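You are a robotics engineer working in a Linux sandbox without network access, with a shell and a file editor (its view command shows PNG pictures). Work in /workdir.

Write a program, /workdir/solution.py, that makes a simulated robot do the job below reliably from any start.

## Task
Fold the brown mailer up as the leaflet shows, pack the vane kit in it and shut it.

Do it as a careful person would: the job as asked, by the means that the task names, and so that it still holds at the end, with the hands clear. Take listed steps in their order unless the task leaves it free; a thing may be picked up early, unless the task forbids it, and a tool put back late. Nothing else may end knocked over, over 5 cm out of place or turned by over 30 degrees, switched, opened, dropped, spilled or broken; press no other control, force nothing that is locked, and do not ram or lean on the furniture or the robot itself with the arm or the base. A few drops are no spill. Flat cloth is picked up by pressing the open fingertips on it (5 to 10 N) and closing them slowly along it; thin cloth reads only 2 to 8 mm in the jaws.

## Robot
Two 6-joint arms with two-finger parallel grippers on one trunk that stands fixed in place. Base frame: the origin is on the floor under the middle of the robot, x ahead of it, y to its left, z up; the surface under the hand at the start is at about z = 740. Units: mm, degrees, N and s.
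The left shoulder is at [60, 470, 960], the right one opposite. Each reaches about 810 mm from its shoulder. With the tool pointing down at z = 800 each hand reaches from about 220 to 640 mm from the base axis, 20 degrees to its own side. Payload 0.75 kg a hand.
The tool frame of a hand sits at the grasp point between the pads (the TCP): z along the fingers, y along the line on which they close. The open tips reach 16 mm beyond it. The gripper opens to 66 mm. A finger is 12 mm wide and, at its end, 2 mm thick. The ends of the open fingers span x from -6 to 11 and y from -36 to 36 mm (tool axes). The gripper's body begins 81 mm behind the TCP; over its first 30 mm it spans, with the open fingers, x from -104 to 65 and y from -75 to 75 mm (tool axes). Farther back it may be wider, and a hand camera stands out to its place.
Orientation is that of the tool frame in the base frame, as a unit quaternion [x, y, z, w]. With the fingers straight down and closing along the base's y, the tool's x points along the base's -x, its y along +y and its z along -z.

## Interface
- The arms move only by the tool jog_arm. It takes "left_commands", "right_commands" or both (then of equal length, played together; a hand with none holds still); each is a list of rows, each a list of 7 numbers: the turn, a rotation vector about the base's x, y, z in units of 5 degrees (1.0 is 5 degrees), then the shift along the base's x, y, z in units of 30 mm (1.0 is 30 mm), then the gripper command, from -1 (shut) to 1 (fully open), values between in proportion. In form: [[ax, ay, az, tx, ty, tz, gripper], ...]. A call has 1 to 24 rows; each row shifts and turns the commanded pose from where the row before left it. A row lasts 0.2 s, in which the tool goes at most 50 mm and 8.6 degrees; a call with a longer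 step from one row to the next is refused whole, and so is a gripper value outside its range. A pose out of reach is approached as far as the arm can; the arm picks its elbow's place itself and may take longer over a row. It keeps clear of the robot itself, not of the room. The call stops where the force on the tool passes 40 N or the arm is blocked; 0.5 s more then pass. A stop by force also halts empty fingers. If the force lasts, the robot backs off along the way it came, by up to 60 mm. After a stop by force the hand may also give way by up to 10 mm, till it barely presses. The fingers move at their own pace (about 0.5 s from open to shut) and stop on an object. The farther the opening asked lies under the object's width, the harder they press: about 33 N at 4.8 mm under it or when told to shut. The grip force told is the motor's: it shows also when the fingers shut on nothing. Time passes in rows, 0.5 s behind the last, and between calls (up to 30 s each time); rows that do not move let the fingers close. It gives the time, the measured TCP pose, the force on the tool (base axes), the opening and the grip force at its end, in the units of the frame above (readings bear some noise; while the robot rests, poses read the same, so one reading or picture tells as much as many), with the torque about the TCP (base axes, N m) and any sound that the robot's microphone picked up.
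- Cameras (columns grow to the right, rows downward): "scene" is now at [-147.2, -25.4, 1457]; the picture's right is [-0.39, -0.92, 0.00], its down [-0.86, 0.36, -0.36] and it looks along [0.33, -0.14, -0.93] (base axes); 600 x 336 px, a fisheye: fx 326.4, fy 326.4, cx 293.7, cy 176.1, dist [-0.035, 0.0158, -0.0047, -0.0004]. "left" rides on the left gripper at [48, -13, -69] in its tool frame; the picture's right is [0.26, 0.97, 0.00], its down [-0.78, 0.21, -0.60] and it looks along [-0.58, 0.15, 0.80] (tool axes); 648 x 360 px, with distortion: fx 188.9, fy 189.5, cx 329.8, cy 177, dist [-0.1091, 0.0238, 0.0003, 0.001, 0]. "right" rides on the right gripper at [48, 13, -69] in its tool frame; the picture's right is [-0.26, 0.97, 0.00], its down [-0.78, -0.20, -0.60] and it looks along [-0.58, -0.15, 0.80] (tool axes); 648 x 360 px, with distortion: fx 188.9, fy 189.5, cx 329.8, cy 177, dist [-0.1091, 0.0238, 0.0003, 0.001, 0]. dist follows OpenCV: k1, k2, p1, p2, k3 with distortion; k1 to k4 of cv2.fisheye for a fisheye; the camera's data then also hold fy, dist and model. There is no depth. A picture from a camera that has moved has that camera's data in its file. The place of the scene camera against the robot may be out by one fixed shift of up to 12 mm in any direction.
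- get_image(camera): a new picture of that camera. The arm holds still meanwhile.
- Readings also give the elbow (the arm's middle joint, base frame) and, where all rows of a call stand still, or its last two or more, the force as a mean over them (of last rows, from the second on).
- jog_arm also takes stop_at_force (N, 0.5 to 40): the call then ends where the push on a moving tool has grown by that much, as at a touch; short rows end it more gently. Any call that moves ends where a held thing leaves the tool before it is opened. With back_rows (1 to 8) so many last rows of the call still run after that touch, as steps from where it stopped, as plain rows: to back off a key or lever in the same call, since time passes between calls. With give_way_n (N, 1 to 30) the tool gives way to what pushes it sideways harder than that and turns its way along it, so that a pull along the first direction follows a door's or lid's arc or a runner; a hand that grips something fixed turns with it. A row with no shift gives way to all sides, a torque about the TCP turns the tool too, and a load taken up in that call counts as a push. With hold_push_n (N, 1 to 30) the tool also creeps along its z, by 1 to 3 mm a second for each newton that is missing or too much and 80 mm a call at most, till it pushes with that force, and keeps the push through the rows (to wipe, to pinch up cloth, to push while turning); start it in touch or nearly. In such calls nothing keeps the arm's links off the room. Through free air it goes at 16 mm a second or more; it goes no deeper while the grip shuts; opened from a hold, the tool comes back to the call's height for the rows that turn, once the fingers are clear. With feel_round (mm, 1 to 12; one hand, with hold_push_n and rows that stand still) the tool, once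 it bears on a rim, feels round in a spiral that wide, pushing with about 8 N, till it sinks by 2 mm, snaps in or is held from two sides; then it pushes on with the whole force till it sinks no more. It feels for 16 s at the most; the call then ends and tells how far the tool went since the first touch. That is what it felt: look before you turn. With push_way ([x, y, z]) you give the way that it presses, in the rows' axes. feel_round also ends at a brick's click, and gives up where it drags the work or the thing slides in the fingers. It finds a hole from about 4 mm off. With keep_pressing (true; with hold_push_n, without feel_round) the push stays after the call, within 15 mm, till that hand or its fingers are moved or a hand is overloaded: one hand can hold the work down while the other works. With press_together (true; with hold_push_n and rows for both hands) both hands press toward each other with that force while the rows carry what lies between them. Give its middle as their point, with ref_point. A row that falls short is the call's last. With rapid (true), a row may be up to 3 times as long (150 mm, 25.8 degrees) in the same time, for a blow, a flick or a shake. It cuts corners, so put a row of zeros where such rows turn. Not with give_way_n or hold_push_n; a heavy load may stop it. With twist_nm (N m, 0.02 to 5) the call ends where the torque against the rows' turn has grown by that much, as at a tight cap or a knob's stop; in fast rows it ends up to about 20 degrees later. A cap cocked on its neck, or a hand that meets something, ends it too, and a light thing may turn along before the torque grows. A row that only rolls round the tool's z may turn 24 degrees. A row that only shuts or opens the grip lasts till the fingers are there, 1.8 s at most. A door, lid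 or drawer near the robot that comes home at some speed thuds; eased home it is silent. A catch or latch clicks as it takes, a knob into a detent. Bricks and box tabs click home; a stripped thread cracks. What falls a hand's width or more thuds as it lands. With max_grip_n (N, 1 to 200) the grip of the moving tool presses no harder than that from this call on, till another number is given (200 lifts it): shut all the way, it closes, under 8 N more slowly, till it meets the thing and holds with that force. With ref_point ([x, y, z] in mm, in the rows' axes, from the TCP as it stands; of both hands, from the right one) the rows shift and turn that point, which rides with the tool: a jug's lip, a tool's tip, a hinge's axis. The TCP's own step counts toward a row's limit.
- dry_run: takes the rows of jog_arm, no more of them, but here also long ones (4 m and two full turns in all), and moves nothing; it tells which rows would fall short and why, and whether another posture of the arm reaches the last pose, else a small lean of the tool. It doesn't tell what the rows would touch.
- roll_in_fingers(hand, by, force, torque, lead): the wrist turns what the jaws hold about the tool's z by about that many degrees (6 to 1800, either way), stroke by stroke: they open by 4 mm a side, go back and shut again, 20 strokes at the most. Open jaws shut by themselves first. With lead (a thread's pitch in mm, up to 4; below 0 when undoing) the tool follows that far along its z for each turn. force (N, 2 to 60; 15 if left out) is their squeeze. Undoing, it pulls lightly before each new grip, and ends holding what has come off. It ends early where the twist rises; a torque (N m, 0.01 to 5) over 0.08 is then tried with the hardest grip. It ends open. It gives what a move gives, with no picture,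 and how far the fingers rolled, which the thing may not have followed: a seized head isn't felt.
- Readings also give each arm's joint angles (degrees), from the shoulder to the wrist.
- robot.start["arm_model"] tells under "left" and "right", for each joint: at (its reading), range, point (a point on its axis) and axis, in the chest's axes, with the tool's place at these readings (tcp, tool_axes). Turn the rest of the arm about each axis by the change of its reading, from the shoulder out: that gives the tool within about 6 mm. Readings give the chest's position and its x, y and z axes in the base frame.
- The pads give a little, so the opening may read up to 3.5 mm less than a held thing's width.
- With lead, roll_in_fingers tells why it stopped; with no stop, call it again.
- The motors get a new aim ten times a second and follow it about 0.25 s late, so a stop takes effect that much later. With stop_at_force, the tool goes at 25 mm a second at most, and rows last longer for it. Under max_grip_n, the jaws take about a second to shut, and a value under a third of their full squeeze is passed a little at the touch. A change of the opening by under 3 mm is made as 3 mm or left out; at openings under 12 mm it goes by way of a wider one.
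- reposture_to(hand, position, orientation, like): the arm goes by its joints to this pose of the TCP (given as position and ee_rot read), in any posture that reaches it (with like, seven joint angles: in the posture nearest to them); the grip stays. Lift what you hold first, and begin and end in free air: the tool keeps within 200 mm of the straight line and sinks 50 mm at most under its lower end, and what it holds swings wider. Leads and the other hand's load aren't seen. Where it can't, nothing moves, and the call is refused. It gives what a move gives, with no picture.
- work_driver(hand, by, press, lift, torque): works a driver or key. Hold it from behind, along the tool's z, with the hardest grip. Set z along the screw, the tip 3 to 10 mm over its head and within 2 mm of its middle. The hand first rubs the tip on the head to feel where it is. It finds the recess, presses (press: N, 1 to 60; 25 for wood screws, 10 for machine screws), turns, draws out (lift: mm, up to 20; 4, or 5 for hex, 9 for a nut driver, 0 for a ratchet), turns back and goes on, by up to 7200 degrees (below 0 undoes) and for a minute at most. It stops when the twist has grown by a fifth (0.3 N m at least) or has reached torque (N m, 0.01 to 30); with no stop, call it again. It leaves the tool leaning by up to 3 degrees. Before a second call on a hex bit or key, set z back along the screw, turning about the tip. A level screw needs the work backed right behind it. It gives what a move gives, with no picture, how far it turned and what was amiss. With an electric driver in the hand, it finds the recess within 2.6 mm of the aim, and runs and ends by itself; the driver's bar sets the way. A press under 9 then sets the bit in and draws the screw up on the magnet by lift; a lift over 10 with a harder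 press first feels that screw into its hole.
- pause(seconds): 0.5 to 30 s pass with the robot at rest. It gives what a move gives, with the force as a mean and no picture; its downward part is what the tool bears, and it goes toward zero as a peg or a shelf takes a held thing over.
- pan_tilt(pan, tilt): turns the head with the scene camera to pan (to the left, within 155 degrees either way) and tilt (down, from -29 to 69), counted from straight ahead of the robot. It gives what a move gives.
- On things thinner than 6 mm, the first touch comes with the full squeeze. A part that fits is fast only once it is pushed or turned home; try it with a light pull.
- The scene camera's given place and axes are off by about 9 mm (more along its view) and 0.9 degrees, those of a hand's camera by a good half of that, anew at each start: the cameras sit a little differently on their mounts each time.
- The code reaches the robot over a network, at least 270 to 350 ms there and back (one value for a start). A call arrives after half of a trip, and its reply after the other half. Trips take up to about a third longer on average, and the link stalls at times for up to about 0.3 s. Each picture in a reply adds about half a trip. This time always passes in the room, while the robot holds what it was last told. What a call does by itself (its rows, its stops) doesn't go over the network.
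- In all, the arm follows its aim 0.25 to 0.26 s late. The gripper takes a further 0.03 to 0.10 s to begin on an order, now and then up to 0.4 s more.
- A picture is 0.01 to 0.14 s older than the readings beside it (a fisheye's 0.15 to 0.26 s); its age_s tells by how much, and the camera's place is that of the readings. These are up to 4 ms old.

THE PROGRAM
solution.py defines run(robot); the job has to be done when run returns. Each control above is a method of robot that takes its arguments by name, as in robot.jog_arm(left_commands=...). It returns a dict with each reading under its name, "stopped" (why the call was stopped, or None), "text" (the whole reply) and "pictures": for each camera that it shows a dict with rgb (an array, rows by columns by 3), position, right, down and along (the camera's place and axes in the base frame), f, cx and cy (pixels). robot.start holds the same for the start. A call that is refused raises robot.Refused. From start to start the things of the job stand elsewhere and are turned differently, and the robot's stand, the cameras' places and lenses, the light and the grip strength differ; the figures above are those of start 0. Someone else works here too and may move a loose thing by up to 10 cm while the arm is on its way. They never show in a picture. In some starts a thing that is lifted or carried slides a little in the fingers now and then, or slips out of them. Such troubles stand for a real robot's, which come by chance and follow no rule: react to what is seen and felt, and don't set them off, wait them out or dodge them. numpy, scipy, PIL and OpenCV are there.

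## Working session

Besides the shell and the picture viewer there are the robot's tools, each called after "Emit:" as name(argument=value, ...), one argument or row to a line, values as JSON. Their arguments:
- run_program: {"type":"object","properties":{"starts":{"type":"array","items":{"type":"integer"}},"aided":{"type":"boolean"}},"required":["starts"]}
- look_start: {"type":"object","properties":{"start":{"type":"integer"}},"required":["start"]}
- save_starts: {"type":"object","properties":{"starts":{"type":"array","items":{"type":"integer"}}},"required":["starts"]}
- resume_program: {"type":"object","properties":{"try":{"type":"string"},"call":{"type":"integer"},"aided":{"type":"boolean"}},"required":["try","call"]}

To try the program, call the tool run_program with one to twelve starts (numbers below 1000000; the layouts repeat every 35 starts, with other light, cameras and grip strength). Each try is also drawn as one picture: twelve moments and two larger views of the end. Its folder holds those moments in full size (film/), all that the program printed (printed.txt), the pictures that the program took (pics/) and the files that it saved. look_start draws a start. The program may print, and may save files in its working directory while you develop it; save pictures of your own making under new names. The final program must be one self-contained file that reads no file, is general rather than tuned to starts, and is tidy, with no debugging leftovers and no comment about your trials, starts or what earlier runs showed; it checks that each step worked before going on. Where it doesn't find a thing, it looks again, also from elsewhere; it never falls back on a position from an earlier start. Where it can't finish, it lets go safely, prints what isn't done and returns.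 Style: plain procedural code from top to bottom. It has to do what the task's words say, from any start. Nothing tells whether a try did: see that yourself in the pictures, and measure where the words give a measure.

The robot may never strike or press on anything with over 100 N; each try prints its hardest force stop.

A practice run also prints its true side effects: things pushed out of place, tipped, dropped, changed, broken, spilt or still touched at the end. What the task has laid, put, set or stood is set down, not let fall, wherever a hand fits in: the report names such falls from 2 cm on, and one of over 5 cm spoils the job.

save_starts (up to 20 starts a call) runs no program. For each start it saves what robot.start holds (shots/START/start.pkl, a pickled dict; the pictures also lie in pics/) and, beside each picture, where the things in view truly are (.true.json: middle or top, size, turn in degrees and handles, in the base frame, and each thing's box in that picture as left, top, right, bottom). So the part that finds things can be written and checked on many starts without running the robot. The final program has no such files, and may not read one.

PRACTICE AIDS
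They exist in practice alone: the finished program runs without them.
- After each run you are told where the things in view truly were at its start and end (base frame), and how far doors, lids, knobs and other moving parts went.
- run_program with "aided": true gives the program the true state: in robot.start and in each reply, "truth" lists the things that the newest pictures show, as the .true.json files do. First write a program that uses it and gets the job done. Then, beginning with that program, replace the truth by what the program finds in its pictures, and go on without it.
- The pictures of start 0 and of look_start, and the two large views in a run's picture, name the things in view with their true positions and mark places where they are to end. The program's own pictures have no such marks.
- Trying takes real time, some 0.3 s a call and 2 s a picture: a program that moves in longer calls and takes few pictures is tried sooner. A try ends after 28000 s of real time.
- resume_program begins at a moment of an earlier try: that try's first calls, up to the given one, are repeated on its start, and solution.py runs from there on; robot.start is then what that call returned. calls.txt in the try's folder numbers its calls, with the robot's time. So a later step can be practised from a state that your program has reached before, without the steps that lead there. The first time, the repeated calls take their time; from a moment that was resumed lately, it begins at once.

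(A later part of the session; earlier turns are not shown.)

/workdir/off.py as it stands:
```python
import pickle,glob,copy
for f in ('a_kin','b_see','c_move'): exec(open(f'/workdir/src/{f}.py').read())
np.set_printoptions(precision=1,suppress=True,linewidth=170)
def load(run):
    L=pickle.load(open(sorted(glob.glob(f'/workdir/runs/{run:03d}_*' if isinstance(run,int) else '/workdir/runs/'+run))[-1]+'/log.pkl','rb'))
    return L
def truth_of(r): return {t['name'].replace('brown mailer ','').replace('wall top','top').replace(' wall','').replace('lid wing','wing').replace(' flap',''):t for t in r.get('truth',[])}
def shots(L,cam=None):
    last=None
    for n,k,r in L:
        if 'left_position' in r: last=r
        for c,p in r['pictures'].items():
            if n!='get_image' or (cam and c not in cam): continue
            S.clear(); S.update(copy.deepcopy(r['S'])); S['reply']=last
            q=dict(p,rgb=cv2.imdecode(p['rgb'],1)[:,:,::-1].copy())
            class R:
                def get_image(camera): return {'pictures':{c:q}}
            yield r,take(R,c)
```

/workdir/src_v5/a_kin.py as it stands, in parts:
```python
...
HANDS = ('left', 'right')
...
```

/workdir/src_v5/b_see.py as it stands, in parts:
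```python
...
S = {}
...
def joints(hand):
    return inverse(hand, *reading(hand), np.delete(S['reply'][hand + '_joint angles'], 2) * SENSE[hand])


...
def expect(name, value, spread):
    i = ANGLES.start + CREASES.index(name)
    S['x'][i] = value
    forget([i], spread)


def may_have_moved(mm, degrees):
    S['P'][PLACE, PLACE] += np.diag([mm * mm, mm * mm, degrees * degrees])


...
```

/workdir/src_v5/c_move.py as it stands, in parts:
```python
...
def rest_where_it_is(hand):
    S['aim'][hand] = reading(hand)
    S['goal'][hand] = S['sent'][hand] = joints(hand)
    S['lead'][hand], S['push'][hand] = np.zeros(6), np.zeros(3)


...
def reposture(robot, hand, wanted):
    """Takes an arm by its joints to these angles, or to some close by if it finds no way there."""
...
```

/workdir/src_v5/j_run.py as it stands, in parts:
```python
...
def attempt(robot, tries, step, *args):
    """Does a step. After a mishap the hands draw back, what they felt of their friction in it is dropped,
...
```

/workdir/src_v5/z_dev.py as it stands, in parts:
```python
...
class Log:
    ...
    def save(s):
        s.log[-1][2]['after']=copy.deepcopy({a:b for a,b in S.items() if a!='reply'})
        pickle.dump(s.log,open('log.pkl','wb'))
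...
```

View /workdir/runs/078_start73/film.png

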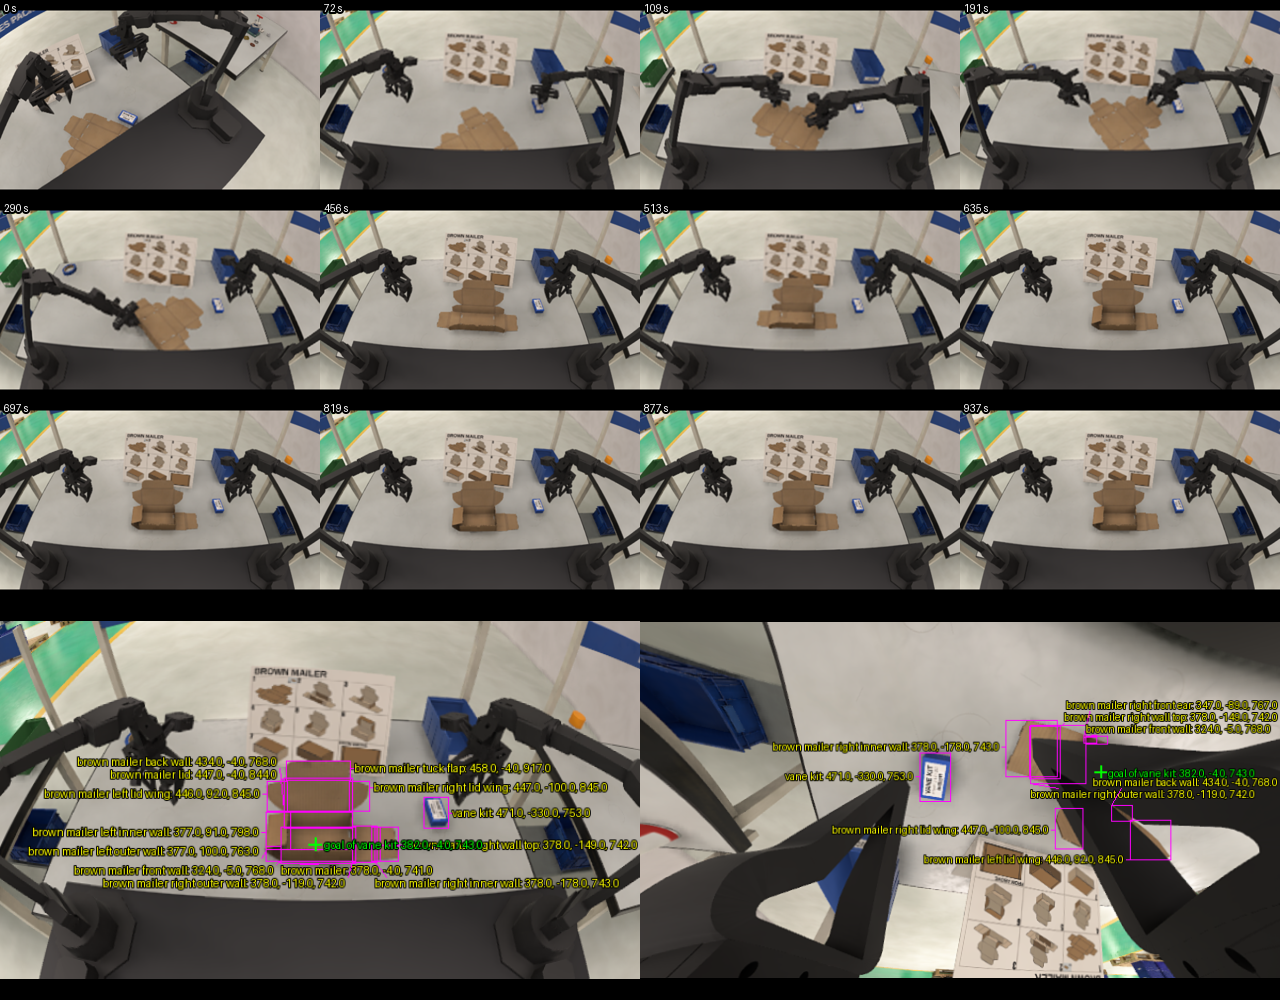

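View /workdir/runs/078_start75/film.png

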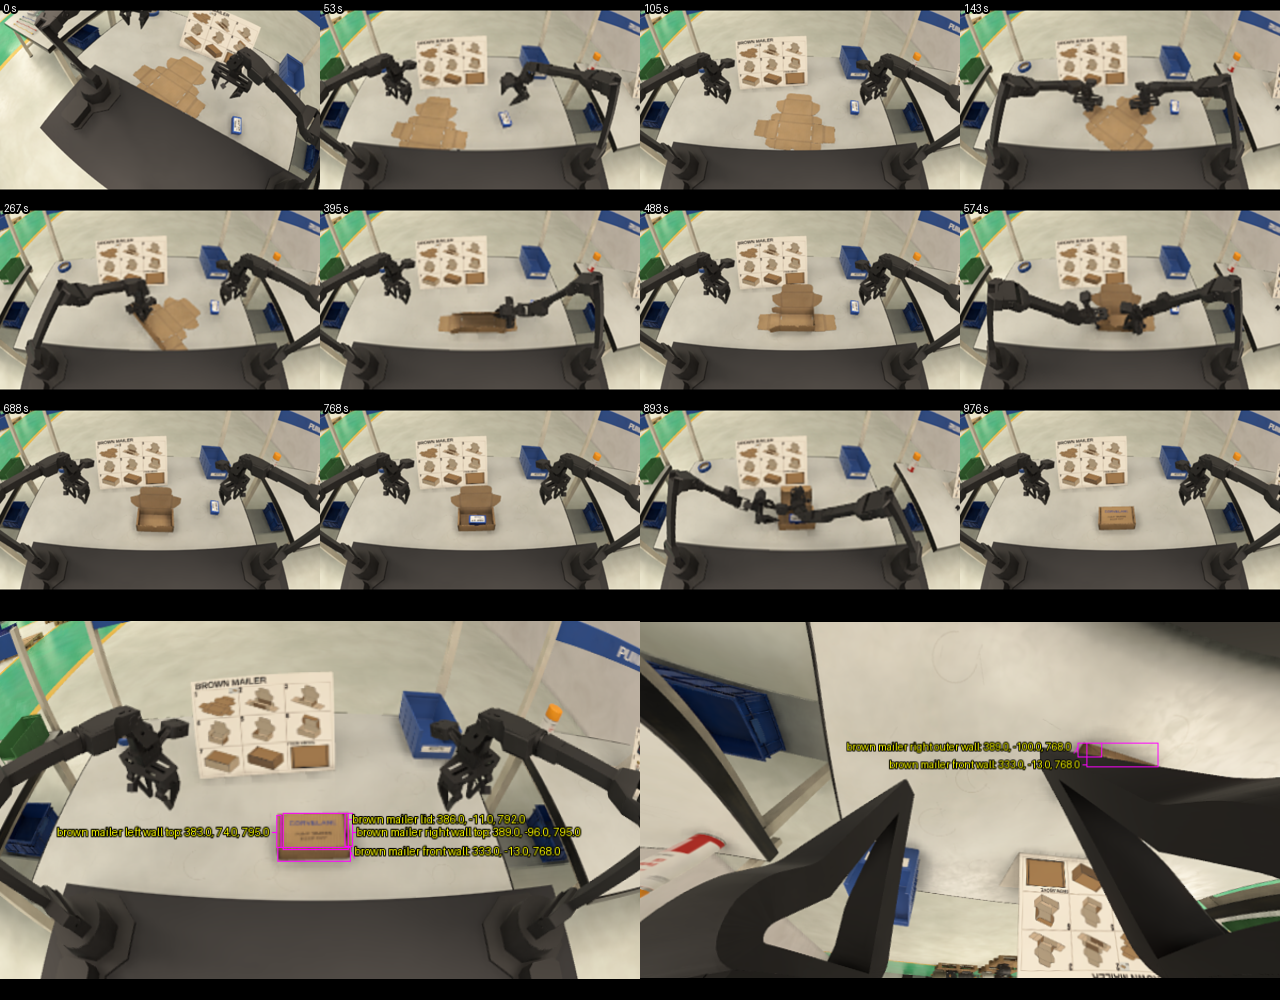

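```bash
cd /workdir && ls runs/078_start73 runs/078_start73/film | head -40; ls runs/078_start73/pics | grep png | tail -50; sed -n '215,330p' runs/078_start73/calls.txt | cut -c1-150; cat src/z_dev.py; cat mk.sh all.py
```

```text
runs/078_start73:
calls.txt
film
film.png
pics
printed.txt
solution.py

runs/078_start73/film:
00_0s.png
01_72s.png
02_109s.png
03_191s.png
04_290s.png
05_456s.png
06_513s.png
07_635s.png
08_697s.png
09_819s.png
10_877s.png
11_937s.png
125_left.png
126_right.png
133_left.png
134_right.png
136_left.png
137_right.png
145_scene.png
146_scene.png
149_left.png
150_right.png
180_left.png
188_scene.png
202_scene.png
203_scene.png
222_scene.png
225_right.png
249_scene.png
252_scene.png
253_scene.png
255_left.png
261_right.png
269_right.png
280_scene.png
282_right.png
287_left.png
295_left.png
305_scene.png
307_right.png
315_left.png
339_scene.png
342_scene.png
344_right.png
350_left.png
368_scene.png
371_scene.png
373_right.png
379_left.png
397_scene.png
400_scene.png
402_right.png
409_left.png
428_scene.png
431_scene.png
433_right.png
439_left.png
457_scene.png
460_scene.png
462_right.png
468_left.png
486_scene.png
215 455.3 s jog_arm
216 455.6 s get_image
217 457.3 s reposture_to
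218 458.4 s reposture_to
219 458.7 s get_image
220 459.7 s get_image
221 464.1 s jog_arm
222 464.4 s get_image
223 467.0 s jog_arm
224 468.0 s jog_arm
225 469.7 s jog_arm
226 471.0 s jog_arm
227 475.4 s jog_arm
228 475.7 s get_image
229 478.3 s jog_arm
230 481.9 s jog_arm
231 483.7 s jog_arm
232 486.1 s jog_arm
233 487.5 s jog_arm
234 489.6 s jog_arm
235 489.9 s get_image
236 492.5 s jog_arm
237 497.0 s jog_arm
238 498.8 s jog_arm
239 501.2 s jog_arm
240 502.6 s jog_arm
241 505.0 s jog_arm
242 506.9 s jog_arm
243 508.7 s jog_arm
244 512.9 s jog_arm
245 513.2 s get_image
246 517.5 s jog_arm
247 517.9 s get_image
248 520.5 s jog_arm
249 522.3 s jog_arm
250 523.5 s jog_arm
251 528.1 s jog_arm
252 528.4 s get_image
253 530.9 s jog_arm
254 534.5 s jog_arm
255 536.3 s jog_arm
256 538.7 s jog_arm
257 540.1 s jog_arm
258 542.1 s jog_arm
259 542.4 s get_image
260 545.0 s jog_arm
261 549.0 s jog_arm
262 550.8 s jog_arm
263 553.2 s jog_arm
264 554.7 s jog_arm
265 556.7 s jog_arm
266 558.5 s jog_arm
267 560.3 s jog_arm
268 564.9 s jog_arm
269 565.2 s get_image
270 569.9 s jog_arm
271 570.1 s get_image
272 573.3 s jog_arm
273 575.4 s jog_arm
274 576.6 s jog_arm
275 579.0 s jog_arm
276 583.7 s reposture_to
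277 586.5 s jog_arm
278 587.5 s jog_arm
279 587.8 s get_image
280 590.3 s jog_arm
281 592.3 s jog_arm
282 593.5 s jog_arm
283 595.8 s jog_arm
284 601.5 s jog_arm
285 603.3 s jog_arm
286 604.5 s jog_arm
287 605.5 s jog_arm
288 607.1 s jog_arm
289 608.5 s jog_arm
290 610.8 s jog_arm
291 613.0 s jog_arm
292 614.6 s jog_arm
293 616.5 s jog_arm
294 618.7 s jog_arm
295 620.7 s jog_arm
296 622.5 s jog_arm
297 624.1 s jog_arm
298 627.1 s jog_arm
299 630.7 s reposture_to
300 634.3 s jog_arm
301 634.6 s get_image
302 636.3 s reposture_to
303 637.3 s reposture_to
304 637.6 s get_image
305 642.2 s jog_arm
306 642.5 s get_image
307 645.1 s jog_arm
308 646.5 s jog_arm
309 647.8 s jog_arm
310 650.9 s reposture_to
311 654.5 s jog_arm
312 654.8 s get_image
313 661.3 s jog_arm
314 663.3 s jog_arm
315 664.5 s jog_arm
316 666.1 s jog_arm
317 667.5 s jog_arm
318 669.8 s jog_arm
319 672.0 s jog_arm
320 673.7 s jog_arm
321 675.5 s jog_arm
322 677.7 s jog_arm
323 679.7 s jog_arm
324 681.5 s jog_arm
325 683.1 s jog_arm
326 686.1 s jog_arm
327 689.7 s reposture_to
328 693.3 s jog_arm
329 693.6 s get_image
330 695.3 s reposture_to

import pickle, copy, glob, sys, traceback
def short(t): return t['name'].replace('brown mailer ','').replace('wall top','top').replace(' wall','').replace('lid wing','wing').replace(' flap','')
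def where():
    f=sys._getframe(2); out=[]
    while f:
        if f.f_code.co_filename==where.__code__.co_filename and f.f_code.co_name not in ('send','go','move','run','job','attempt','main','f','take','<lambda>','_track','_attempt','step_'): out.append(f'{f.f_code.co_name}:{f.f_lineno-f.f_code.co_firstlineno}')
        f=f.f_back
    return out[::-1]
class Log:
    def __init__(s,robot):
        s.r=robot; s.start=robot.start; s.Refused=robot.Refused; s.log=[('start',{},s.strip(robot.start))]; s.n=0; s.truth={}; s.note(robot.start)
    def note(s,r):
        if 'truth' in r: s.truth=s.truth|{short(t):t for t in r['truth']}
    def strip(s,r):
        d={k:v for k,v in r.items() if k!='pictures'}
        d['pictures']={c:{k:(v if k!='rgb' else cv2.imencode('.png',v[:,:,::-1])[1]) for k,v in p.items()} for c,p in r.get('pictures',{}).items()}
        return d
    def __getattr__(s,n):
        def f(**k):
            st=copy.deepcopy({a:b for a,b in S.items() if a!='reply'})
            if s.log: s.log[-1][2]['after']=st
            r=getattr(s.r,n)(**k); d=s.strip(r); d['where']=where(); s.n+=1; d['n']=s.n; d['S']=st; s.log.append((n,k,d)); s.note(r)
            return r
        return f
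    def mark(s,text): s.log[-1][2].setdefault('marks',[]).append(text)
    def save(s):
        s.log[-1][2]['after']=copy.deepcopy({a:b for a,b in S.items() if a!='reply'})
        pickle.dump(s.log,open('log.pkl','wb'))
np.set_printoptions(precision=1,suppress=True,linewidth=170)
def resume(robot,run,call):
    L=pickle.load(open(sorted(glob.glob(f'/workdir/runs/{run:03d}_*' if isinstance(run,int) else '/workdir/runs/'+run))[-1]+'/log.pkl','rb'))
    i=[j for j,e in enumerate(L) if e[2].get('n')==call][0]
    S.update(L[i][2]['after']); S.update({k:v for k,v in L[i][2]['S'].items() if k in ('goal','lead','grip','push','sent')}); S['reply']=[e[2] for e in L[:i+1] if 'left_position' in e[2]][-1]
    robot.log=[e for e in L[:i+1]]; robot.n=call
    for e in robot.log: e[2]['pictures']={}; robot.note(e[2])
def auto_resume(robot,*runs):
    best=[]
    for run in runs:
        for d in glob.glob(f'/workdir/runs/{run:03d}_*'):
            for e in pickle.load(open(d+'/log.pkl','rb'))[1:]:
                if 'left_position' in e[2] and e[0]!='get_image':
                    best.append((sum(np.abs(np.subtract(e[2][k],robot.start[k])).sum() for k in ('left_position','right_position','time_s')),-run,d.split('/')[-1],e[2]['n']))
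    print('resumed',min(best)); resume(robot,*min(best)[2:])
def local(hand):
    o,R=mailer_pose(); return R.T@(tip_pose(hand)[0]-o)
def say(robot,msg='',names=(),hand=None):
    T=robot.truth; m=T.get('brown mailer')
    s=f'[{robot.n}] {msg} '+' '.join(f"{''.join(w[0] for w in n.split()) if ' ' in n else n}={T[n]['now']:.0f}" for n in names if n in T)
    if m: s+=" M%.0f,%.0f,%.0f,%.0f"%(*m['centre'][:2],m['yaw'],m['tilt'])
    if hand: s+=f" tip{local(hand)} lag{mailer_pose()[1].T@(tip_pose(hand)[0]-goal_pose(hand)[0])} F{S['reply'][hand+'_ft_force']}"
    print(s)
def cheat(robot):
    for n in CREASES:
        if n in robot.truth: expect(n,robot.truth[n]['now'],1.0)
job=run; track0=track; attempt0=attempt
def run(robot):
    global track, attempt
    robot=Log(robot)
    def _track(pic,*a,**k):
        r=track0(pic,*a,**k); robot.mark(f'{r:.2f}'); return r
    def _attempt(robot,tries,step,*args):
        def step_(robot,*args):
            robot.mark(f'>{step.__name__} {args}')
            try: return step(robot,*args)
            except Trouble as e:
                robot.mark(f'TROUBLE {e}'); print(f'[{robot.n}] {step.__name__}: {str(e)[:70]}'); raise
        return attempt0(robot,tries,step_,*args)
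    track,attempt=_track,_attempt
    try: main(robot)
    except Trouble as e: print('TROUBLE',e)
    finally: robot.save()
cat src/a_*.py src/b_*.py src/c_*.py $(ls src/[d-y]_*.py 2>/dev/null) src/z_dev.py $1 > solution.py; python3 -m py_compile solution.py; date
def main(robot): job(robot)
```

```bash
cd /workdir && python3 - <<'E'
from PIL import Image
d='runs/078_start73/pics/'
names=['307_right','315_left','344_right','350_left']
ims=[Image.open(d+n+'.png').convert('RGB') for n in names]
W,H=ims[0].size
o=Image.new('RGB',(2*W,2*H+330))
for i,im in enumerate(ims): o.paste(im,((i%2)*W,(i//2)*H))
for i,n in enumerate(['305_scene','339_scene','486_scene']):
    im=Image.open(d+n+'.png').convert('RGB').crop((220,110,400,250)).resize((424,330),Image.LANCZOS)
    o.paste(im,(i*430,2*H))
o.save('v/a73.png')
E
sh mk.sh all.py
```

```text
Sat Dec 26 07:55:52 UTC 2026
```

View /workdir/v/a73.png

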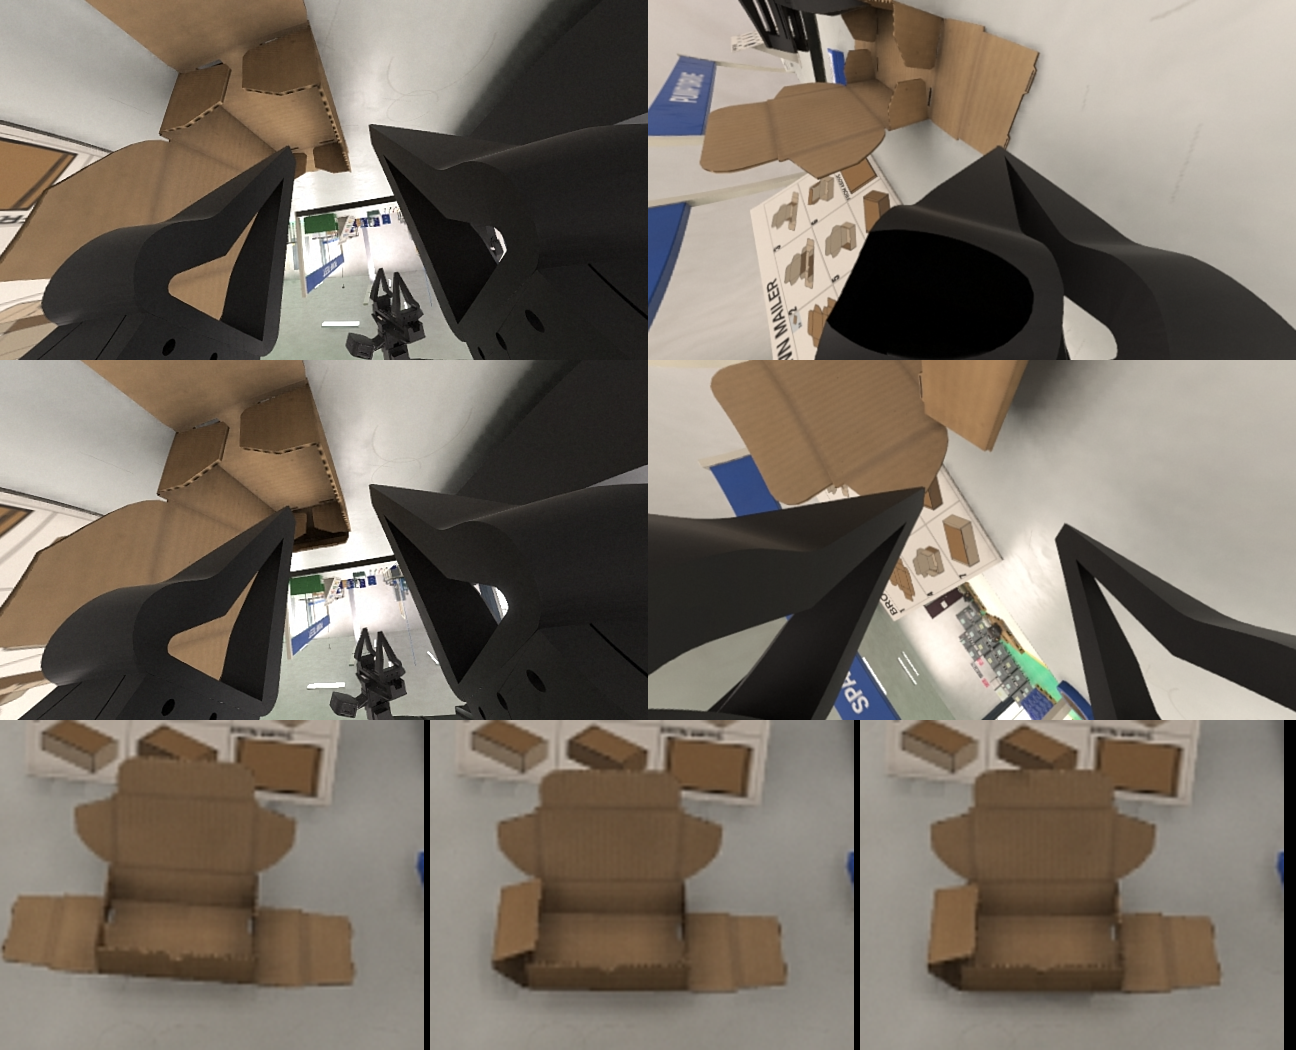

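Emit:
run_program(
  starts=[73],
  aided=true,
)

```text
start 73: the program ran to its end; ended at 1002 s after 482 calls; force stops 0; side effects: none; picture: runs/079_start73/film.png
truly, at the start (base frame, mm): brown mailer middle [278.0, -43.0, 741.0], turned 29.0 degrees; vane kit middle [269.0, -213.0, 753.0], turned -155.0 degrees; brown mailer inside top [276.0, -40.0, 743.0], turned 29.0 degrees; brown mailer back wall middle [240.0, 26.0, 741.0], turned to -0.0 degrees (shut 90.0, open 0.0); brown mailer right back ear middle [334.0, 77.0, 741.0], turned to 0.0 degrees (shut 90.0, open 0.0); brown mailer right outer wall middle [379.0, 13.0, 741.0], turned to -0.0 degrees (shut 90.0, open 0.0); brown mailer right wall top middle [405.0, 27.0, 741.0], turned to 0.0 degrees (shut 90.0, open 0.0); brown mailer left front ear middle [222.0, -164.0, 741.0], turned to -0.0 degrees (shut 90.0, open 0.0); brown mailer lid middle [202.0, 93.0, 741.0], turned to -0.0 degrees (shut 90.0, open 0.0); brown mailer front wall middle [317.0, -112.0, 741.0], turned to 0.0 degrees (shut 90.0, open 0.0); brown mailer right lid wing middle [285.0, 141.0, 741.0], turned to 0.0 degrees (shut 90.0, open 0.0); brown mailer right front ear middle [410.0, -59.0, 741.0], turned to -0.0 degrees (shut 90.0, open 0.0); brown mailer right inner wall middle [430.0, 42.0, 741.0], turned to 0.0 degrees (shut 90.0, open 0.0); brown mailer left outer wall middle [178.0, -100.0, 741.0], turned to -0.0 degrees (shut 90.0, open 0.0); brown mailer tuck flap middle [166.0, 157.0, 741.0], turned to -0.0 degrees (shut 90.0, open 0.0)
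truly, at the end (base frame, mm): brown mailer middle [382.0, 2.0, 741.0], turned -90.0 degrees; vane kit middle [384.0, 1.0, 756.0], turned -95.0 degrees; brown mailer left wall top middle [382.0, 87.0, 795.0], turned to 86.4 degrees (shut 90.0, open 0.0); brown mailer right wall top middle [382.0, -83.0, 795.0], turned to 87.9 degrees (shut 90.0, open 0.0); brown mailer left outer wall middle [382.0, 91.0, 768.0], turned to 89.5 degrees (shut 90.0, open 0.0); brown mailer left lid wing middle [383.0, 78.0, 773.0], turned to 92.5 degrees (shut 90.0, open 0.0); brown mailer right front ear middle [352.0, -83.0, 767.0], turned to 89.4 degrees (shut 90.0, open 0.0); brown mailer right outer wall middle [382.0, -87.0, 768.0], turned to 89.5 degrees (shut 90.0, open 0.0); brown mailer right inner wall middle [382.0, -79.0, 769.0], turned to 91.3 degrees (shut 90.0, open 0.0); brown mailer right lid wing middle [383.0, -75.0, 773.0], turned to 90.9 degrees (shut 90.0, open 0.0); brown mailer right back ear middle [412.0, -83.0, 766.0], turned to 89.5 degrees (shut 90.0, open 0.0); brown mailer lid middle [383.0, 2.0, 792.0], turned to 91.3 degrees (shut 90.0, open 0.0); brown mailer front wall middle [330.0, 2.0, 768.0], turned to 89.2 degrees (shut 90.0, open 0.0); brown mailer tuck flap middle [333.0, 2.0, 767.0], turned to 88.2 degrees (shut 90.0, open 0.0); brown mailer back wall middle [434.0, 2.0, 768.0], turned to 91.3 degrees (shut 90.0, open 0.0)
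truly, parts that move: brown mailer back wall turns from 90 (shut) to 0 (open) degrees: -0 at the start, -0.1 to 143.7 on the way, 91.3 at the end; brown mailer right back ear turns from 90 (shut) to 0 (open) degrees: 0 at the start, -19.6 to 172 on the way, 89.5 at the end; brown mailer right outer wall turns from 90 (shut) to 0 (open) degrees: -0 at the start, -0.1 to 90.5 on the way, 89.5 at the end; brown mailer right wall top turns from 90 (shut) to 0 (open) degrees: 0 at the start, -0.2 to 98.7 on the way, 87.9 at the end; brown mailer left front ear turns from 90 (shut) to 0 (open) degrees: -0 at the start, -26.6 to 172 on the way, 89.4 at the end; brown mailer lid turns from 90 (shut) to 0 (open) degrees: -0 at the start, -40.4 to 91.3 on the way, 91.3 at the end; brown mailer front wall turns from 90 (shut) to 0 (open) degrees: 0 at the start, 0 to 147.6 on the way, 89.2 at the end; brown mailer right lid wing turns from 90 (shut) to 0 (open) degrees: 0 at the start, -11.9 to 172 on the way, 90.9 at the end
The mailer is folded, packed and shut.
```

```bash
cd /workdir && cat sm.py | head -60; sed -n '186,220p' runs/078_start73/calls.txt | tr '\n' ';'; echo; python3 - <<'E'
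import pickle,glob,numpy as np
np.set_printoptions(precision=1,suppress=True,linewidth=170)
def short(t): return t['name'].replace('brown mailer ','').replace('wall top','top').replace(' wall','').replace('lid wing','wing').replace(' flap','')
CRE=['front','back']
for d in sorted(glob.glob('runs/07[5679]_*')):
    try: L=pickle.load(open(d+'/log.pkl','rb'))
    except Exception as e: continue
    T={}; out=[]; mx=0
    for n,k,r in L:
        for t in r.get('truth',[]): T[short(t)]=t
        if 'back' in T: mx=max(mx,T['back']['now'])
        for m in r.get('marks',[]):
            if m.startswith('>fold_ears') or m.startswith('>roll_side') or m.startswith('>raise_back') or m.startswith('TROUBLE'):
                x=r.get('after',r.get('S',{})).get('x')
                out.append(f"{m[:12]} F{T.get('front',{}).get('now',0):.0f} B{T.get('back',{}).get('now',0):.1f}/{x[22]:.1f}")
    print(d[5:],' | '.join(out))
E
```

```text
"""python3 sm.py RUN            -> one line per step
   python3 sm.py RUN a b names  -> one line per call"""
import sys
from off import *
AB={'front':'F','back':'B','lid':'L','tuck':'T'}
ab=lambda n: AB.get(n) or ''.join(w[0] for w in n.split())
def runs(a):
    return sorted(glob.glob(f'/workdir/runs/{int(a):03d}_*' if a.isdigit() else f'/workdir/runs/{int(a.split("_")[0]):03d}_start{a.split("_")[1]}'))
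def mm(T):
    m=T.get('brown mailer'); return 'M%.0f,%.0f,%.0f'%(*m['centre'][:2],m['yaw'])+(f"/{m['tilt']:.0f}" if m['tilt'] else '') if m else ''
for d in runs(sys.argv[1]):
    L=pickle.load(open(d+'/log.pkl','rb')); T={}; shown={}; print('==',d.split('/')[-1]); line=''; low=1
    for n,k,r in L:
        T|=truth_of(r); i=r.get('n',0)
        if len(sys.argv)>2:
            if int(sys.argv[2])<=i<=int(sys.argv[3]):
                names=sys.argv[4].split(',') if len(sys.argv)>4 else []
                now=truth_of(r)
                s=f"{i} {' '.join(r['where'][-2:])} "+' '.join(f"{ab(x)}{now[x]['now']:.0f}" for x in CREASES if ab(x) in names and x in now)+' '+mm(now)
                if 'K' in names and 'vane kit' in now: t=now['vane kit']; s+=' K%.0f,%.0f,%.0f,%.0f/%.0f'%(*t['centre'],t['yaw'],t['tilt'])
                if n=='get_image': s+=f" {k['camera']} est{r['after']['x'][PLACE]} "+' '.join(f"{ab(x)}{r['after']['x'][ANGLES][j]:.0f}" for j,x in enumerate(CREASES) if ab(x) in names)
                elif 'left_position' in r:
                    S.clear(); S.update(r['S']); S['reply']=r
                    for h in HANDS:
                        if h+'_commands' in k or h[0].upper()+'H' in names:
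                            o,R=mailer_pose(); p=tip_pose(h).place
                            s+=f" {h[0]}{np.round(R.T@(p-o)).astype(int)} lag{np.round(R.T@(p-goal_pose(h).place)).astype(int)} F{np.round(R.T@r[h+'_ft_force']).astype(int)} w{r[h+'_gripper_width']}"
                s+=' '+' '.join(r.get('marks',[]))+' '.join(l for l in r.get('text','').splitlines() if 'heard' in l)+(' STOP '+r['stopped'][:50] if r.get('stopped') else '')
                print(re.sub(r' +',' ',s).replace('[ ','['))
            continue
        for m in r.get('marks',[]):
            if m[0]=='X': print('   ',i,m[1:])
            elif m[0] not in '>T': low=min(low,float(m))
        if r.get('stopped'): line+=f" !{i}:{r['where'][-1]}:{r['stopped'][:22]}"
        for l in r.get('text','').splitlines():
            if 'heard' in l: line+=f' ({i} {l[7:]})'
        for m in r.get('marks',[])+(['>end'] if r is L[-1][2] else []):
            if m[0]=='T': line+=f' [{i} {m[8:60]}]'
            if m[0]=='>':
                ch={x:T[x]['now'] for x in CREASES if x in T and abs(T[x]['now']-shown.get(x,0))>=3}; shown|=ch
                if line: print(line,'->',' '.join(f'{ab(x)}{v:.0f}' for x,v in ch.items()),mm(T),f's{low:.2f}' if low<0.7 else '')
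                line=f"{i} "+re.sub(r"[>(),']",'',m).strip(); low=1
    if len(sys.argv)==2: print(line,L[-1][2].get('time_s'))
186 385.9 s jog_arm;187 387.3 s jog_arm;188 389.9 s jog_arm;189 393.6 s reposture_to;190 394.8 s jog_arm;191 395.1 s get_image;192 399.8 s reposture_to;193 403.0 s jog_arm;194 403.3 s get_image;195 405.9 s jog_arm;196 406.9 s jog_arm;197 407.9 s jog_arm;198 414.7 s jog_arm;199 416.1 s jog_arm;200 417.9 s jog_arm;201 419.9 s jog_arm;202 421.7 s jog_arm;203 422.8 s jog_arm;204 424.0 s pause;205 425.8 s jog_arm;206 430.6 s pause;207 439.4 s pause;208 442.2 s jog_arm;209 443.6 s jog_arm;210 445.0 s jog_arm;211 446.4 s jog_arm;212 448.0 s jog_arm;213 450.4 s jog_arm;214 454.1 s reposture_to;215 455.3 s jog_arm;216 455.6 s get_image;217 457.3 s reposture_to;218 458.4 s reposture_to;219 458.7 s get_image;220 459.7 s get_image;
075_start37 >raise_back  F90 B35.8/57.2 | >fold_ears ( F90 B87.1/86.8 | >fold_ears ( F90 B86.3/87.7 | TROUBLE the  F90 B85.6/86.9 | >fold_ears ( F89 B84.8/86.9 | >roll_side ( F91 B83.7/85.6 | >roll_side ( F91 B88.1/89.2
075_start38 >raise_back  F88 B33.6/34.1 | >fold_ears ( F88 B85.2/85.3 | >fold_ears ( F89 B83.8/85.5 | >roll_side ( F89 B83.9/85.1 | >roll_side ( F90 B88.0/88.8 | TROUBLE the  F90 B91.5/90.1 | TROUBLE the  F90 B91.5/90.3 | TROUBLE stop F90 B91.1/90.7 | TROUBLE the  F90 B91.5/90.1 | TROUBLE the  F90 B91.5/90.3 | TROUBLE stop F90 B89.7/90.3
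075_start39 >raise_back  F90 B34.1/33.4 | TROUBLE it f F89 B86.5/86.0 | >raise_back  F89 B86.5/86.0 | >fold_ears ( F89 B86.5/86.1 | >fold_ears ( F90 B85.0/85.9 | >roll_side ( F90 B86.0/86.4 | >roll_side ( F91 B88.1/88.8
075_start40 TROUBLE stop F0 B-0.0/-0.0 | >raise_back  F89 B37.1/41.6 | >fold_ears ( F89 B84.9/85.3 | >fold_ears ( F90 B83.6/85.0 | >roll_side ( F90 B84.1/84.6 | >roll_side ( F90 B88.0/87.4
075_start41 >raise_back  F89 B34.9/34.6 | >fold_ears ( F89 B86.1/86.2 | >fold_ears ( F90 B84.4/86.6 | >roll_side ( F90 B84.0/85.4 | >roll_side ( F90 B88.0/88.0 | TROUBLE the  F89 B91.2/90.3
075_start42 >raise_back  F88 B34.1/33.3 | >fold_ears ( F88 B85.1/85.3 | >fold_ears ( F89 B83.8/84.8 | >roll_side ( F89 B84.0/85.1 | >roll_side ( F90 B88.0/88.6
076_start43 >raise_back  F87 B35.8/36.1 | >fold_ears ( F87 B85.5/86.0 | >fold_ears ( F87 B83.4/84.8 | >roll_side ( F88 B84.1/84.6 | >roll_side ( F90 B88.0/88.9 | TROUBLE righ F89 B89.0/88.9 | TROUBLE righ F89 B89.4/88.9 | TROUBLE righ F89 B89.5/89.2 | TROUBLE righ F90 B89.5/89.3 | TROUBLE righ F90 B89.5/89.3 | TROUBLE righ F90 B89.5/89.4
076_start45 TROUBLE stop F0 B-0.1/-0.0 | TROUBLE it f F0 B-0.0/0.0 | >raise_back  F90 B36.0/36.9 | >fold_ears ( F90 B85.6/85.8 | >fold_ears ( F90 B84.6/85.6 | >roll_side ( F90 B84.3/85.7 | >roll_side ( F91 B88.0/87.3 | TROUBLE the  F90 B91.0/90.6
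076_start46 >raise_back  F88 B33.5/33.5 | >fold_ears ( F87 B85.9/86.1 | >fold_ears ( F88 B83.8/85.8 | >roll_side ( F88 B85.1/85.1 | >roll_side ( F91 B88.0/88.9
076_start48 >raise_back  F90 B33.7/33.5 | >fold_ears ( F90 B85.4/85.5 | >fold_ears ( F90 B83.5/85.2 | >roll_side ( F90 B83.7/85.4 | >roll_side ( F90 B88.0/88.8 | TROUBLE righ F89 B89.4/89.3 | TROUBLE righ F89 B89.6/89.6 | TROUBLE righ F89 B89.9/89.9 | TROUBLE the  F90 B90.4/90.6
076_start49 >raise_back  F89 B31.6/33.1 | >fold_ears ( F88 B88.0/88.1 | >fold_ears ( F89 B85.9/87.7 | >roll_side ( F89 B86.0/87.0 | >roll_side ( F90 B88.1/89.1 | TROUBLE the  F90 B90.3/90.3
076_start50 TROUBLE stop F0 B-0.1/-0.0 | TROUBLE stop F0 B-0.1/-0.0 | >raise_back  F90 B37.1/41.3 | >fold_ears ( F90 B87.6/87.7 | >fold_ears ( F90 B86.2/87.3 | >roll_side ( F90 B85.5/86.5 | >roll_side ( F90 B88.0/89.1
076_start51 TROUBLE the  F0 B-0.0/0.0 | TROUBLE the  F0 B-0.0/0.0 | TROUBLE the  F0 B-0.0/0.0 | TROUBLE the  F0 B-0.0/0.0
076_start52 >raise_back  F90 B35.1/37.1 | >fold_ears ( F90 B86.1/86.9 | >fold_ears ( F91 B84.0/86.3 | >roll_side ( F90 B84.4/85.8 | >roll_side ( F90 B88.0/89.2
076_start53 >raise_back  F89 B37.4/53.7 | TROUBLE the  F89 B77.1/78.2 | >raise_back  F89 B77.1/78.2 | >fold_ears ( F89 B85.3/87.1 | >fold_ears ( F90 B84.0/86.3 | >roll_side ( F90 B83.9/85.6 | >roll_side ( F91 B88.0/87.8 | TROUBLE righ F89 B89.0/88.3
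076_start54 >raise_back  F89 B35.3/34.8 | >fold_ears ( F89 B84.9/85.5 | >fold_ears ( F89 B84.1/85.0 | >roll_side ( F89 B84.1/85.4 | >roll_side ( F90 B88.0/88.9
076_start56 >raise_back  F90 B33.6/35.0 | >fold_ears ( F89 B86.1/86.5 | >fold_ears ( F90 B85.1/86.8 | >roll_side ( F90 B85.1/85.8 | >roll_side ( F90 B88.0/88.8
076_start57 TROUBLE stop F0 B-0.0/-0.0 | >raise_back  F90 B36.9/36.7 | >fold_ears ( F90 B85.1/85.3 | >fold_ears ( F90 B83.7/84.9 | >roll_side ( F91 B84.6/85.1 | >roll_side ( F90 B88.0/88.8
077_start58 >raise_back  F89 B33.6/36.3 | >fold_ears ( F88 B84.5/84.8 | >fold_ears ( F89 B83.0/84.0 | >roll_side ( F89 B84.0/84.5 | >roll_side ( F90 B88.0/87.1
077_start59 TROUBLE stop F0 B-0.0/-0.2 | >raise_back  F89 B35.4/36.0 | >fold_ears ( F89 B84.6/84.9 | >fold_ears ( F90 B83.9/84.9 | >roll_side ( F90 B83.8/85.1 | >roll_side ( F90 B88.0/89.0
077_start60 >raise_back  F89 B36.6/36.4 | >fold_ears ( F88 B85.7/85.9 | >fold_ears ( F89 B84.4/85.9 | >roll_side ( F89 B84.5/84.8 | >roll_side ( F90 B88.0/88.7
077_start61 >raise_back  F89 B37.7/36.7 | >fold_ears ( F89 B85.8/86.3 | >fold_ears ( F89 B84.4/85.8 | >roll_side ( F90 B84.7/85.4 | >roll_side ( F90 B88.0/88.9
077_start62 >raise_back  F89 B35.9/38.0 | >fold_ears ( F88 B85.3/85.7 | >fold_ears ( F89 B82.9/84.6 | >roll_side ( F89 B84.5/85.2 | >roll_side ( F90 B88.0/88.7 | TROUBLE the  F90 B91.1/89.8
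077_start63 >raise_back  F88 B34.7/35.3 | >fold_ears ( F87 B84.4/84.8 | >fold_ears ( F88 B83.6/85.1 | >roll_side ( F88 B83.0/84.5 | >roll_side ( F89 B88.0/89.4
077_start64 >raise_back  F87 B35.1/35.6 | >fold_ears ( F87 B84.2/84.7 | >fold_ears ( F87 B82.9/84.3 | >roll_side ( F87 B82.7/83.2 | >roll_side ( F90 B88.0/88.4
077_start65 >raise_back  F89 B34.6/34.1 | >fold_ears ( F88 B86.0/85.9 | >fold_ears ( F89 B84.9/86.7 | >roll_side ( F89 B85.3/86.6 | >roll_side ( F90 B88.0/89.0
077_start66 >raise_back  F89 B36.3/36.2 | >fold_ears ( F88 B86.2/86.1 | >fold_ears ( F89 B83.3/84.8 | >roll_side ( F89 B84.3/85.0 | >roll_side ( F90 B88.0/88.7
077_start67 >raise_back  F89 B33.3/35.6 | >fold_ears ( F89 B85.2/86.1 | >fold_ears ( F90 B83.8/85.7 | >roll_side ( F89 B84.1/84.9 | >roll_side ( F90 B88.0/88.7
077_start68 >raise_back  F88 B38.0/43.0 | >fold_ears ( F88 B87.8/88.2 | >fold_ears ( F88 B86.7/87.9 | >roll_side ( F89 B86.7/87.9 | >roll_side ( F91 B88.1/88.9 | TROUBLE the  F90 B89.4/89.7
077_start69 >raise_back  F89 B36.1/38.7 | >fold_ears ( F89 B85.4/86.0 | >fold_ears ( F89 B84.2/86.1 | >roll_side ( F90 B83.5/85.8 | >roll_side ( F90 B88.0/89.2
079_start73 >raise_back  F88 B32.6/32.8 | >fold_ears ( F88 B85.1/85.4 | >fold_ears ( F88 B83.0/84.4 | >roll_side ( F88 B84.2/84.7 | >roll_side ( F90 B88.0/88.7
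```

```bash
cd /workdir && cat > t_b73.py <<'E'
def borrow(robot,run,mark):
    L=pickle.load(open('/workdir/runs/'+run+'/log.pkl','rb'))
    i=[j for j,e in enumerate(L) if any(m.startswith(mark) for m in e[2].get('marks',[]))][0]
    S.update(L[i][2]['after']); S['reply']=robot.start
    for h in HANDS:
        rest_where_it_is(h); reposture(robot,h,joints(h))
    may_have_moved(10,4); expect('back',83,3)
def main(robot):
    borrow(robot,'079_start73','>roll_side')
    attempt(robot,2,roll_side,'left')
E
sh mk.sh t_b73.py; python3 sm.py 79_73 | tail -14
```

```text
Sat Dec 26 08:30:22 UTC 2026
0 get_ready ->  M349,0,-144 s0.09
118 raise_front -> F88 B33 lfe-12 rfe-12 M381,-4,-90 
188 raise_back -> B85 lbe-8 rbe-5 M385,-3,-91 
218 fold_ears right -> rfe91 rbe91 M393,1,-89 
240 fold_ears left -> lfe90 lbe92 M379,-3,-91 
265 roll_side left (287 click, click) -> lo90 lt80 li99 M380,-4,-91 
296 seat_tabs left -> lt87 li92 M380,-3,-91 
304 roll_side right (326 click, click) -> B89 ro90 rt80 ri99 M382,-4,-91 
335 seat_tabs right -> rt88 ri91 M380,-8,-92 
343 pack_kit ->  M391,-19,-84 
371 fold_wing right -> rw91 M380,4,-90 
397 fold_wing left -> lw93 M382,3,-90 
414 shut_lid -> L91 T88 M382,2,-90 
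482 end 1002.3
```

Emit:
resume_program(
  try="078_start73",
  call=268,
  aided=true,
)

```text
start 73: the program ran to its end; ended at 628 s after 33 calls; force stops 0; side effects: none; picture: runs/080_start73/film.png
truly, at the start (base frame, mm): brown mailer middle [278.0, -43.0, 741.0], turned 29.0 degrees; vane kit middle [269.0, -213.0, 753.0], turned -155.0 degrees; brown mailer inside top [276.0, -40.0, 743.0], turned 29.0 degrees; brown mailer back wall middle [240.0, 26.0, 741.0], turned to -0.0 degrees (shut 90.0, open 0.0); brown mailer right back ear middle [334.0, 77.0, 741.0], turned to 0.0 degrees (shut 90.0, open 0.0); brown mailer right outer wall middle [379.0, 13.0, 741.0], turned to -0.0 degrees (shut 90.0, open 0.0); brown mailer right wall top middle [405.0, 27.0, 741.0], turned to 0.0 degrees (shut 90.0, open 0.0); brown mailer left front ear middle [222.0, -164.0, 741.0], turned to -0.0 degrees (shut 90.0, open 0.0); brown mailer lid middle [202.0, 93.0, 741.0], turned to -0.0 degrees (shut 90.0, open 0.0); brown mailer front wall middle [317.0, -112.0, 741.0], turned to 0.0 degrees (shut 90.0, open 0.0); brown mailer right lid wing middle [285.0, 141.0, 741.0], turned to 0.0 degrees (shut 90.0, open 0.0); brown mailer right front ear middle [410.0, -59.0, 741.0], turned to -0.0 degrees (shut 90.0, open 0.0); brown mailer right inner wall middle [430.0, 42.0, 741.0], turned to 0.0 degrees (shut 90.0, open 0.0); brown mailer left outer wall middle [178.0, -100.0, 741.0], turned to -0.0 degrees (shut 90.0, open 0.0); brown mailer tuck flap middle [166.0, 157.0, 741.0], turned to -0.0 degrees (shut 90.0, open 0.0)
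truly, at the end (base frame, mm): brown mailer middle [378.0, 2.0, 741.0], turned -90.0 degrees; vane kit middle [470.0, -329.0, 753.0], turned -177.0 degrees; brown mailer inside top [382.0, 2.0, 743.0], turned -90.0 degrees; brown mailer left lid wing middle [434.0, 98.0, 846.0], turned to 0.3 degrees (shut 90.0, open 0.0); brown mailer right lid wing middle [435.0, -94.0, 846.0], turned to -0.6 degrees (shut 90.0, open 0.0); brown mailer right inner wall middle [379.0, -173.0, 744.0], turned to 0.4 degrees (shut 90.0, open 0.0); brown mailer left wall top middle [378.0, 87.0, 795.0], turned to 80.9 degrees (shut 90.0, open 0.0); brown mailer right wall top middle [379.0, -143.0, 742.0], turned to 1.2 degrees (shut 90.0, open 0.0); brown mailer left outer wall middle [378.0, 90.0, 768.0], turned to 89.5 degrees (shut 90.0, open 0.0); brown mailer left front ear middle [348.0, 87.0, 767.0], turned to 89.4 degrees (shut 90.0, open 0.0); brown mailer left inner wall middle [378.0, 83.0, 770.0], turned to 98.2 degrees (shut 90.0, open 0.0); brown mailer left back ear middle [408.0, 87.0, 767.0], turned to 89.4 degrees (shut 90.0, open 0.0); brown mailer right front ear middle [348.0, -84.0, 767.0], turned to 89.6 degrees (shut 90.0, open 0.0); brown mailer right outer wall middle [378.0, -113.0, 742.0], turned to 0.9 degrees (shut 90.0, open 0.0); brown mailer right back ear middle [409.0, -83.0, 767.0], turned to 91.0 degrees (shut 90.0, open 0.0); brown mailer tuck flap middle [437.0, 2.0, 919.0], turned to 0.3 degrees (shut 90.0, open 0.0)
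truly, parts that move: brown mailer back wall turns from 90 (shut) to 0 (open) degrees: -0 at the start, -0.1 to 144.4 on the way, 87.9 at the end; brown mailer right back ear turns from 90 (shut) to 0 (open) degrees: 0 at the start, -18.1 to 172 on the way, 91 at the end; brown mailer right outer wall turns from 90 (shut) to 0 (open) degrees: -0 at the start, -0.1 to 9 on the way, 0.9 at the end; brown mailer right wall top turns from 90 (shut) to 0 (open) degrees: 0 at the start, -0.3 to 1.4 on the way, 1.2 at the end; brown mailer left front ear turns from 90 (shut) to 0 (open) degrees: -0 at the start, -26.6 to 172 on the way, 89.4 at the end; brown mailer lid turns from 90 (shut) to 0 (open) degrees: -0 at the start, -7.6 to 0.9 on the way, 0.1 at the end; brown mailer front wall turns from 90 (shut) to 0 (open) degrees: 0 at the start, 0 to 147.5 on the way, 89.4 at the end; brown mailer right lid wing turns from 90 (shut) to 0 (open) degrees: 0 at the start, -12.4 to 0.8 on the way, -0.6 at the end
```

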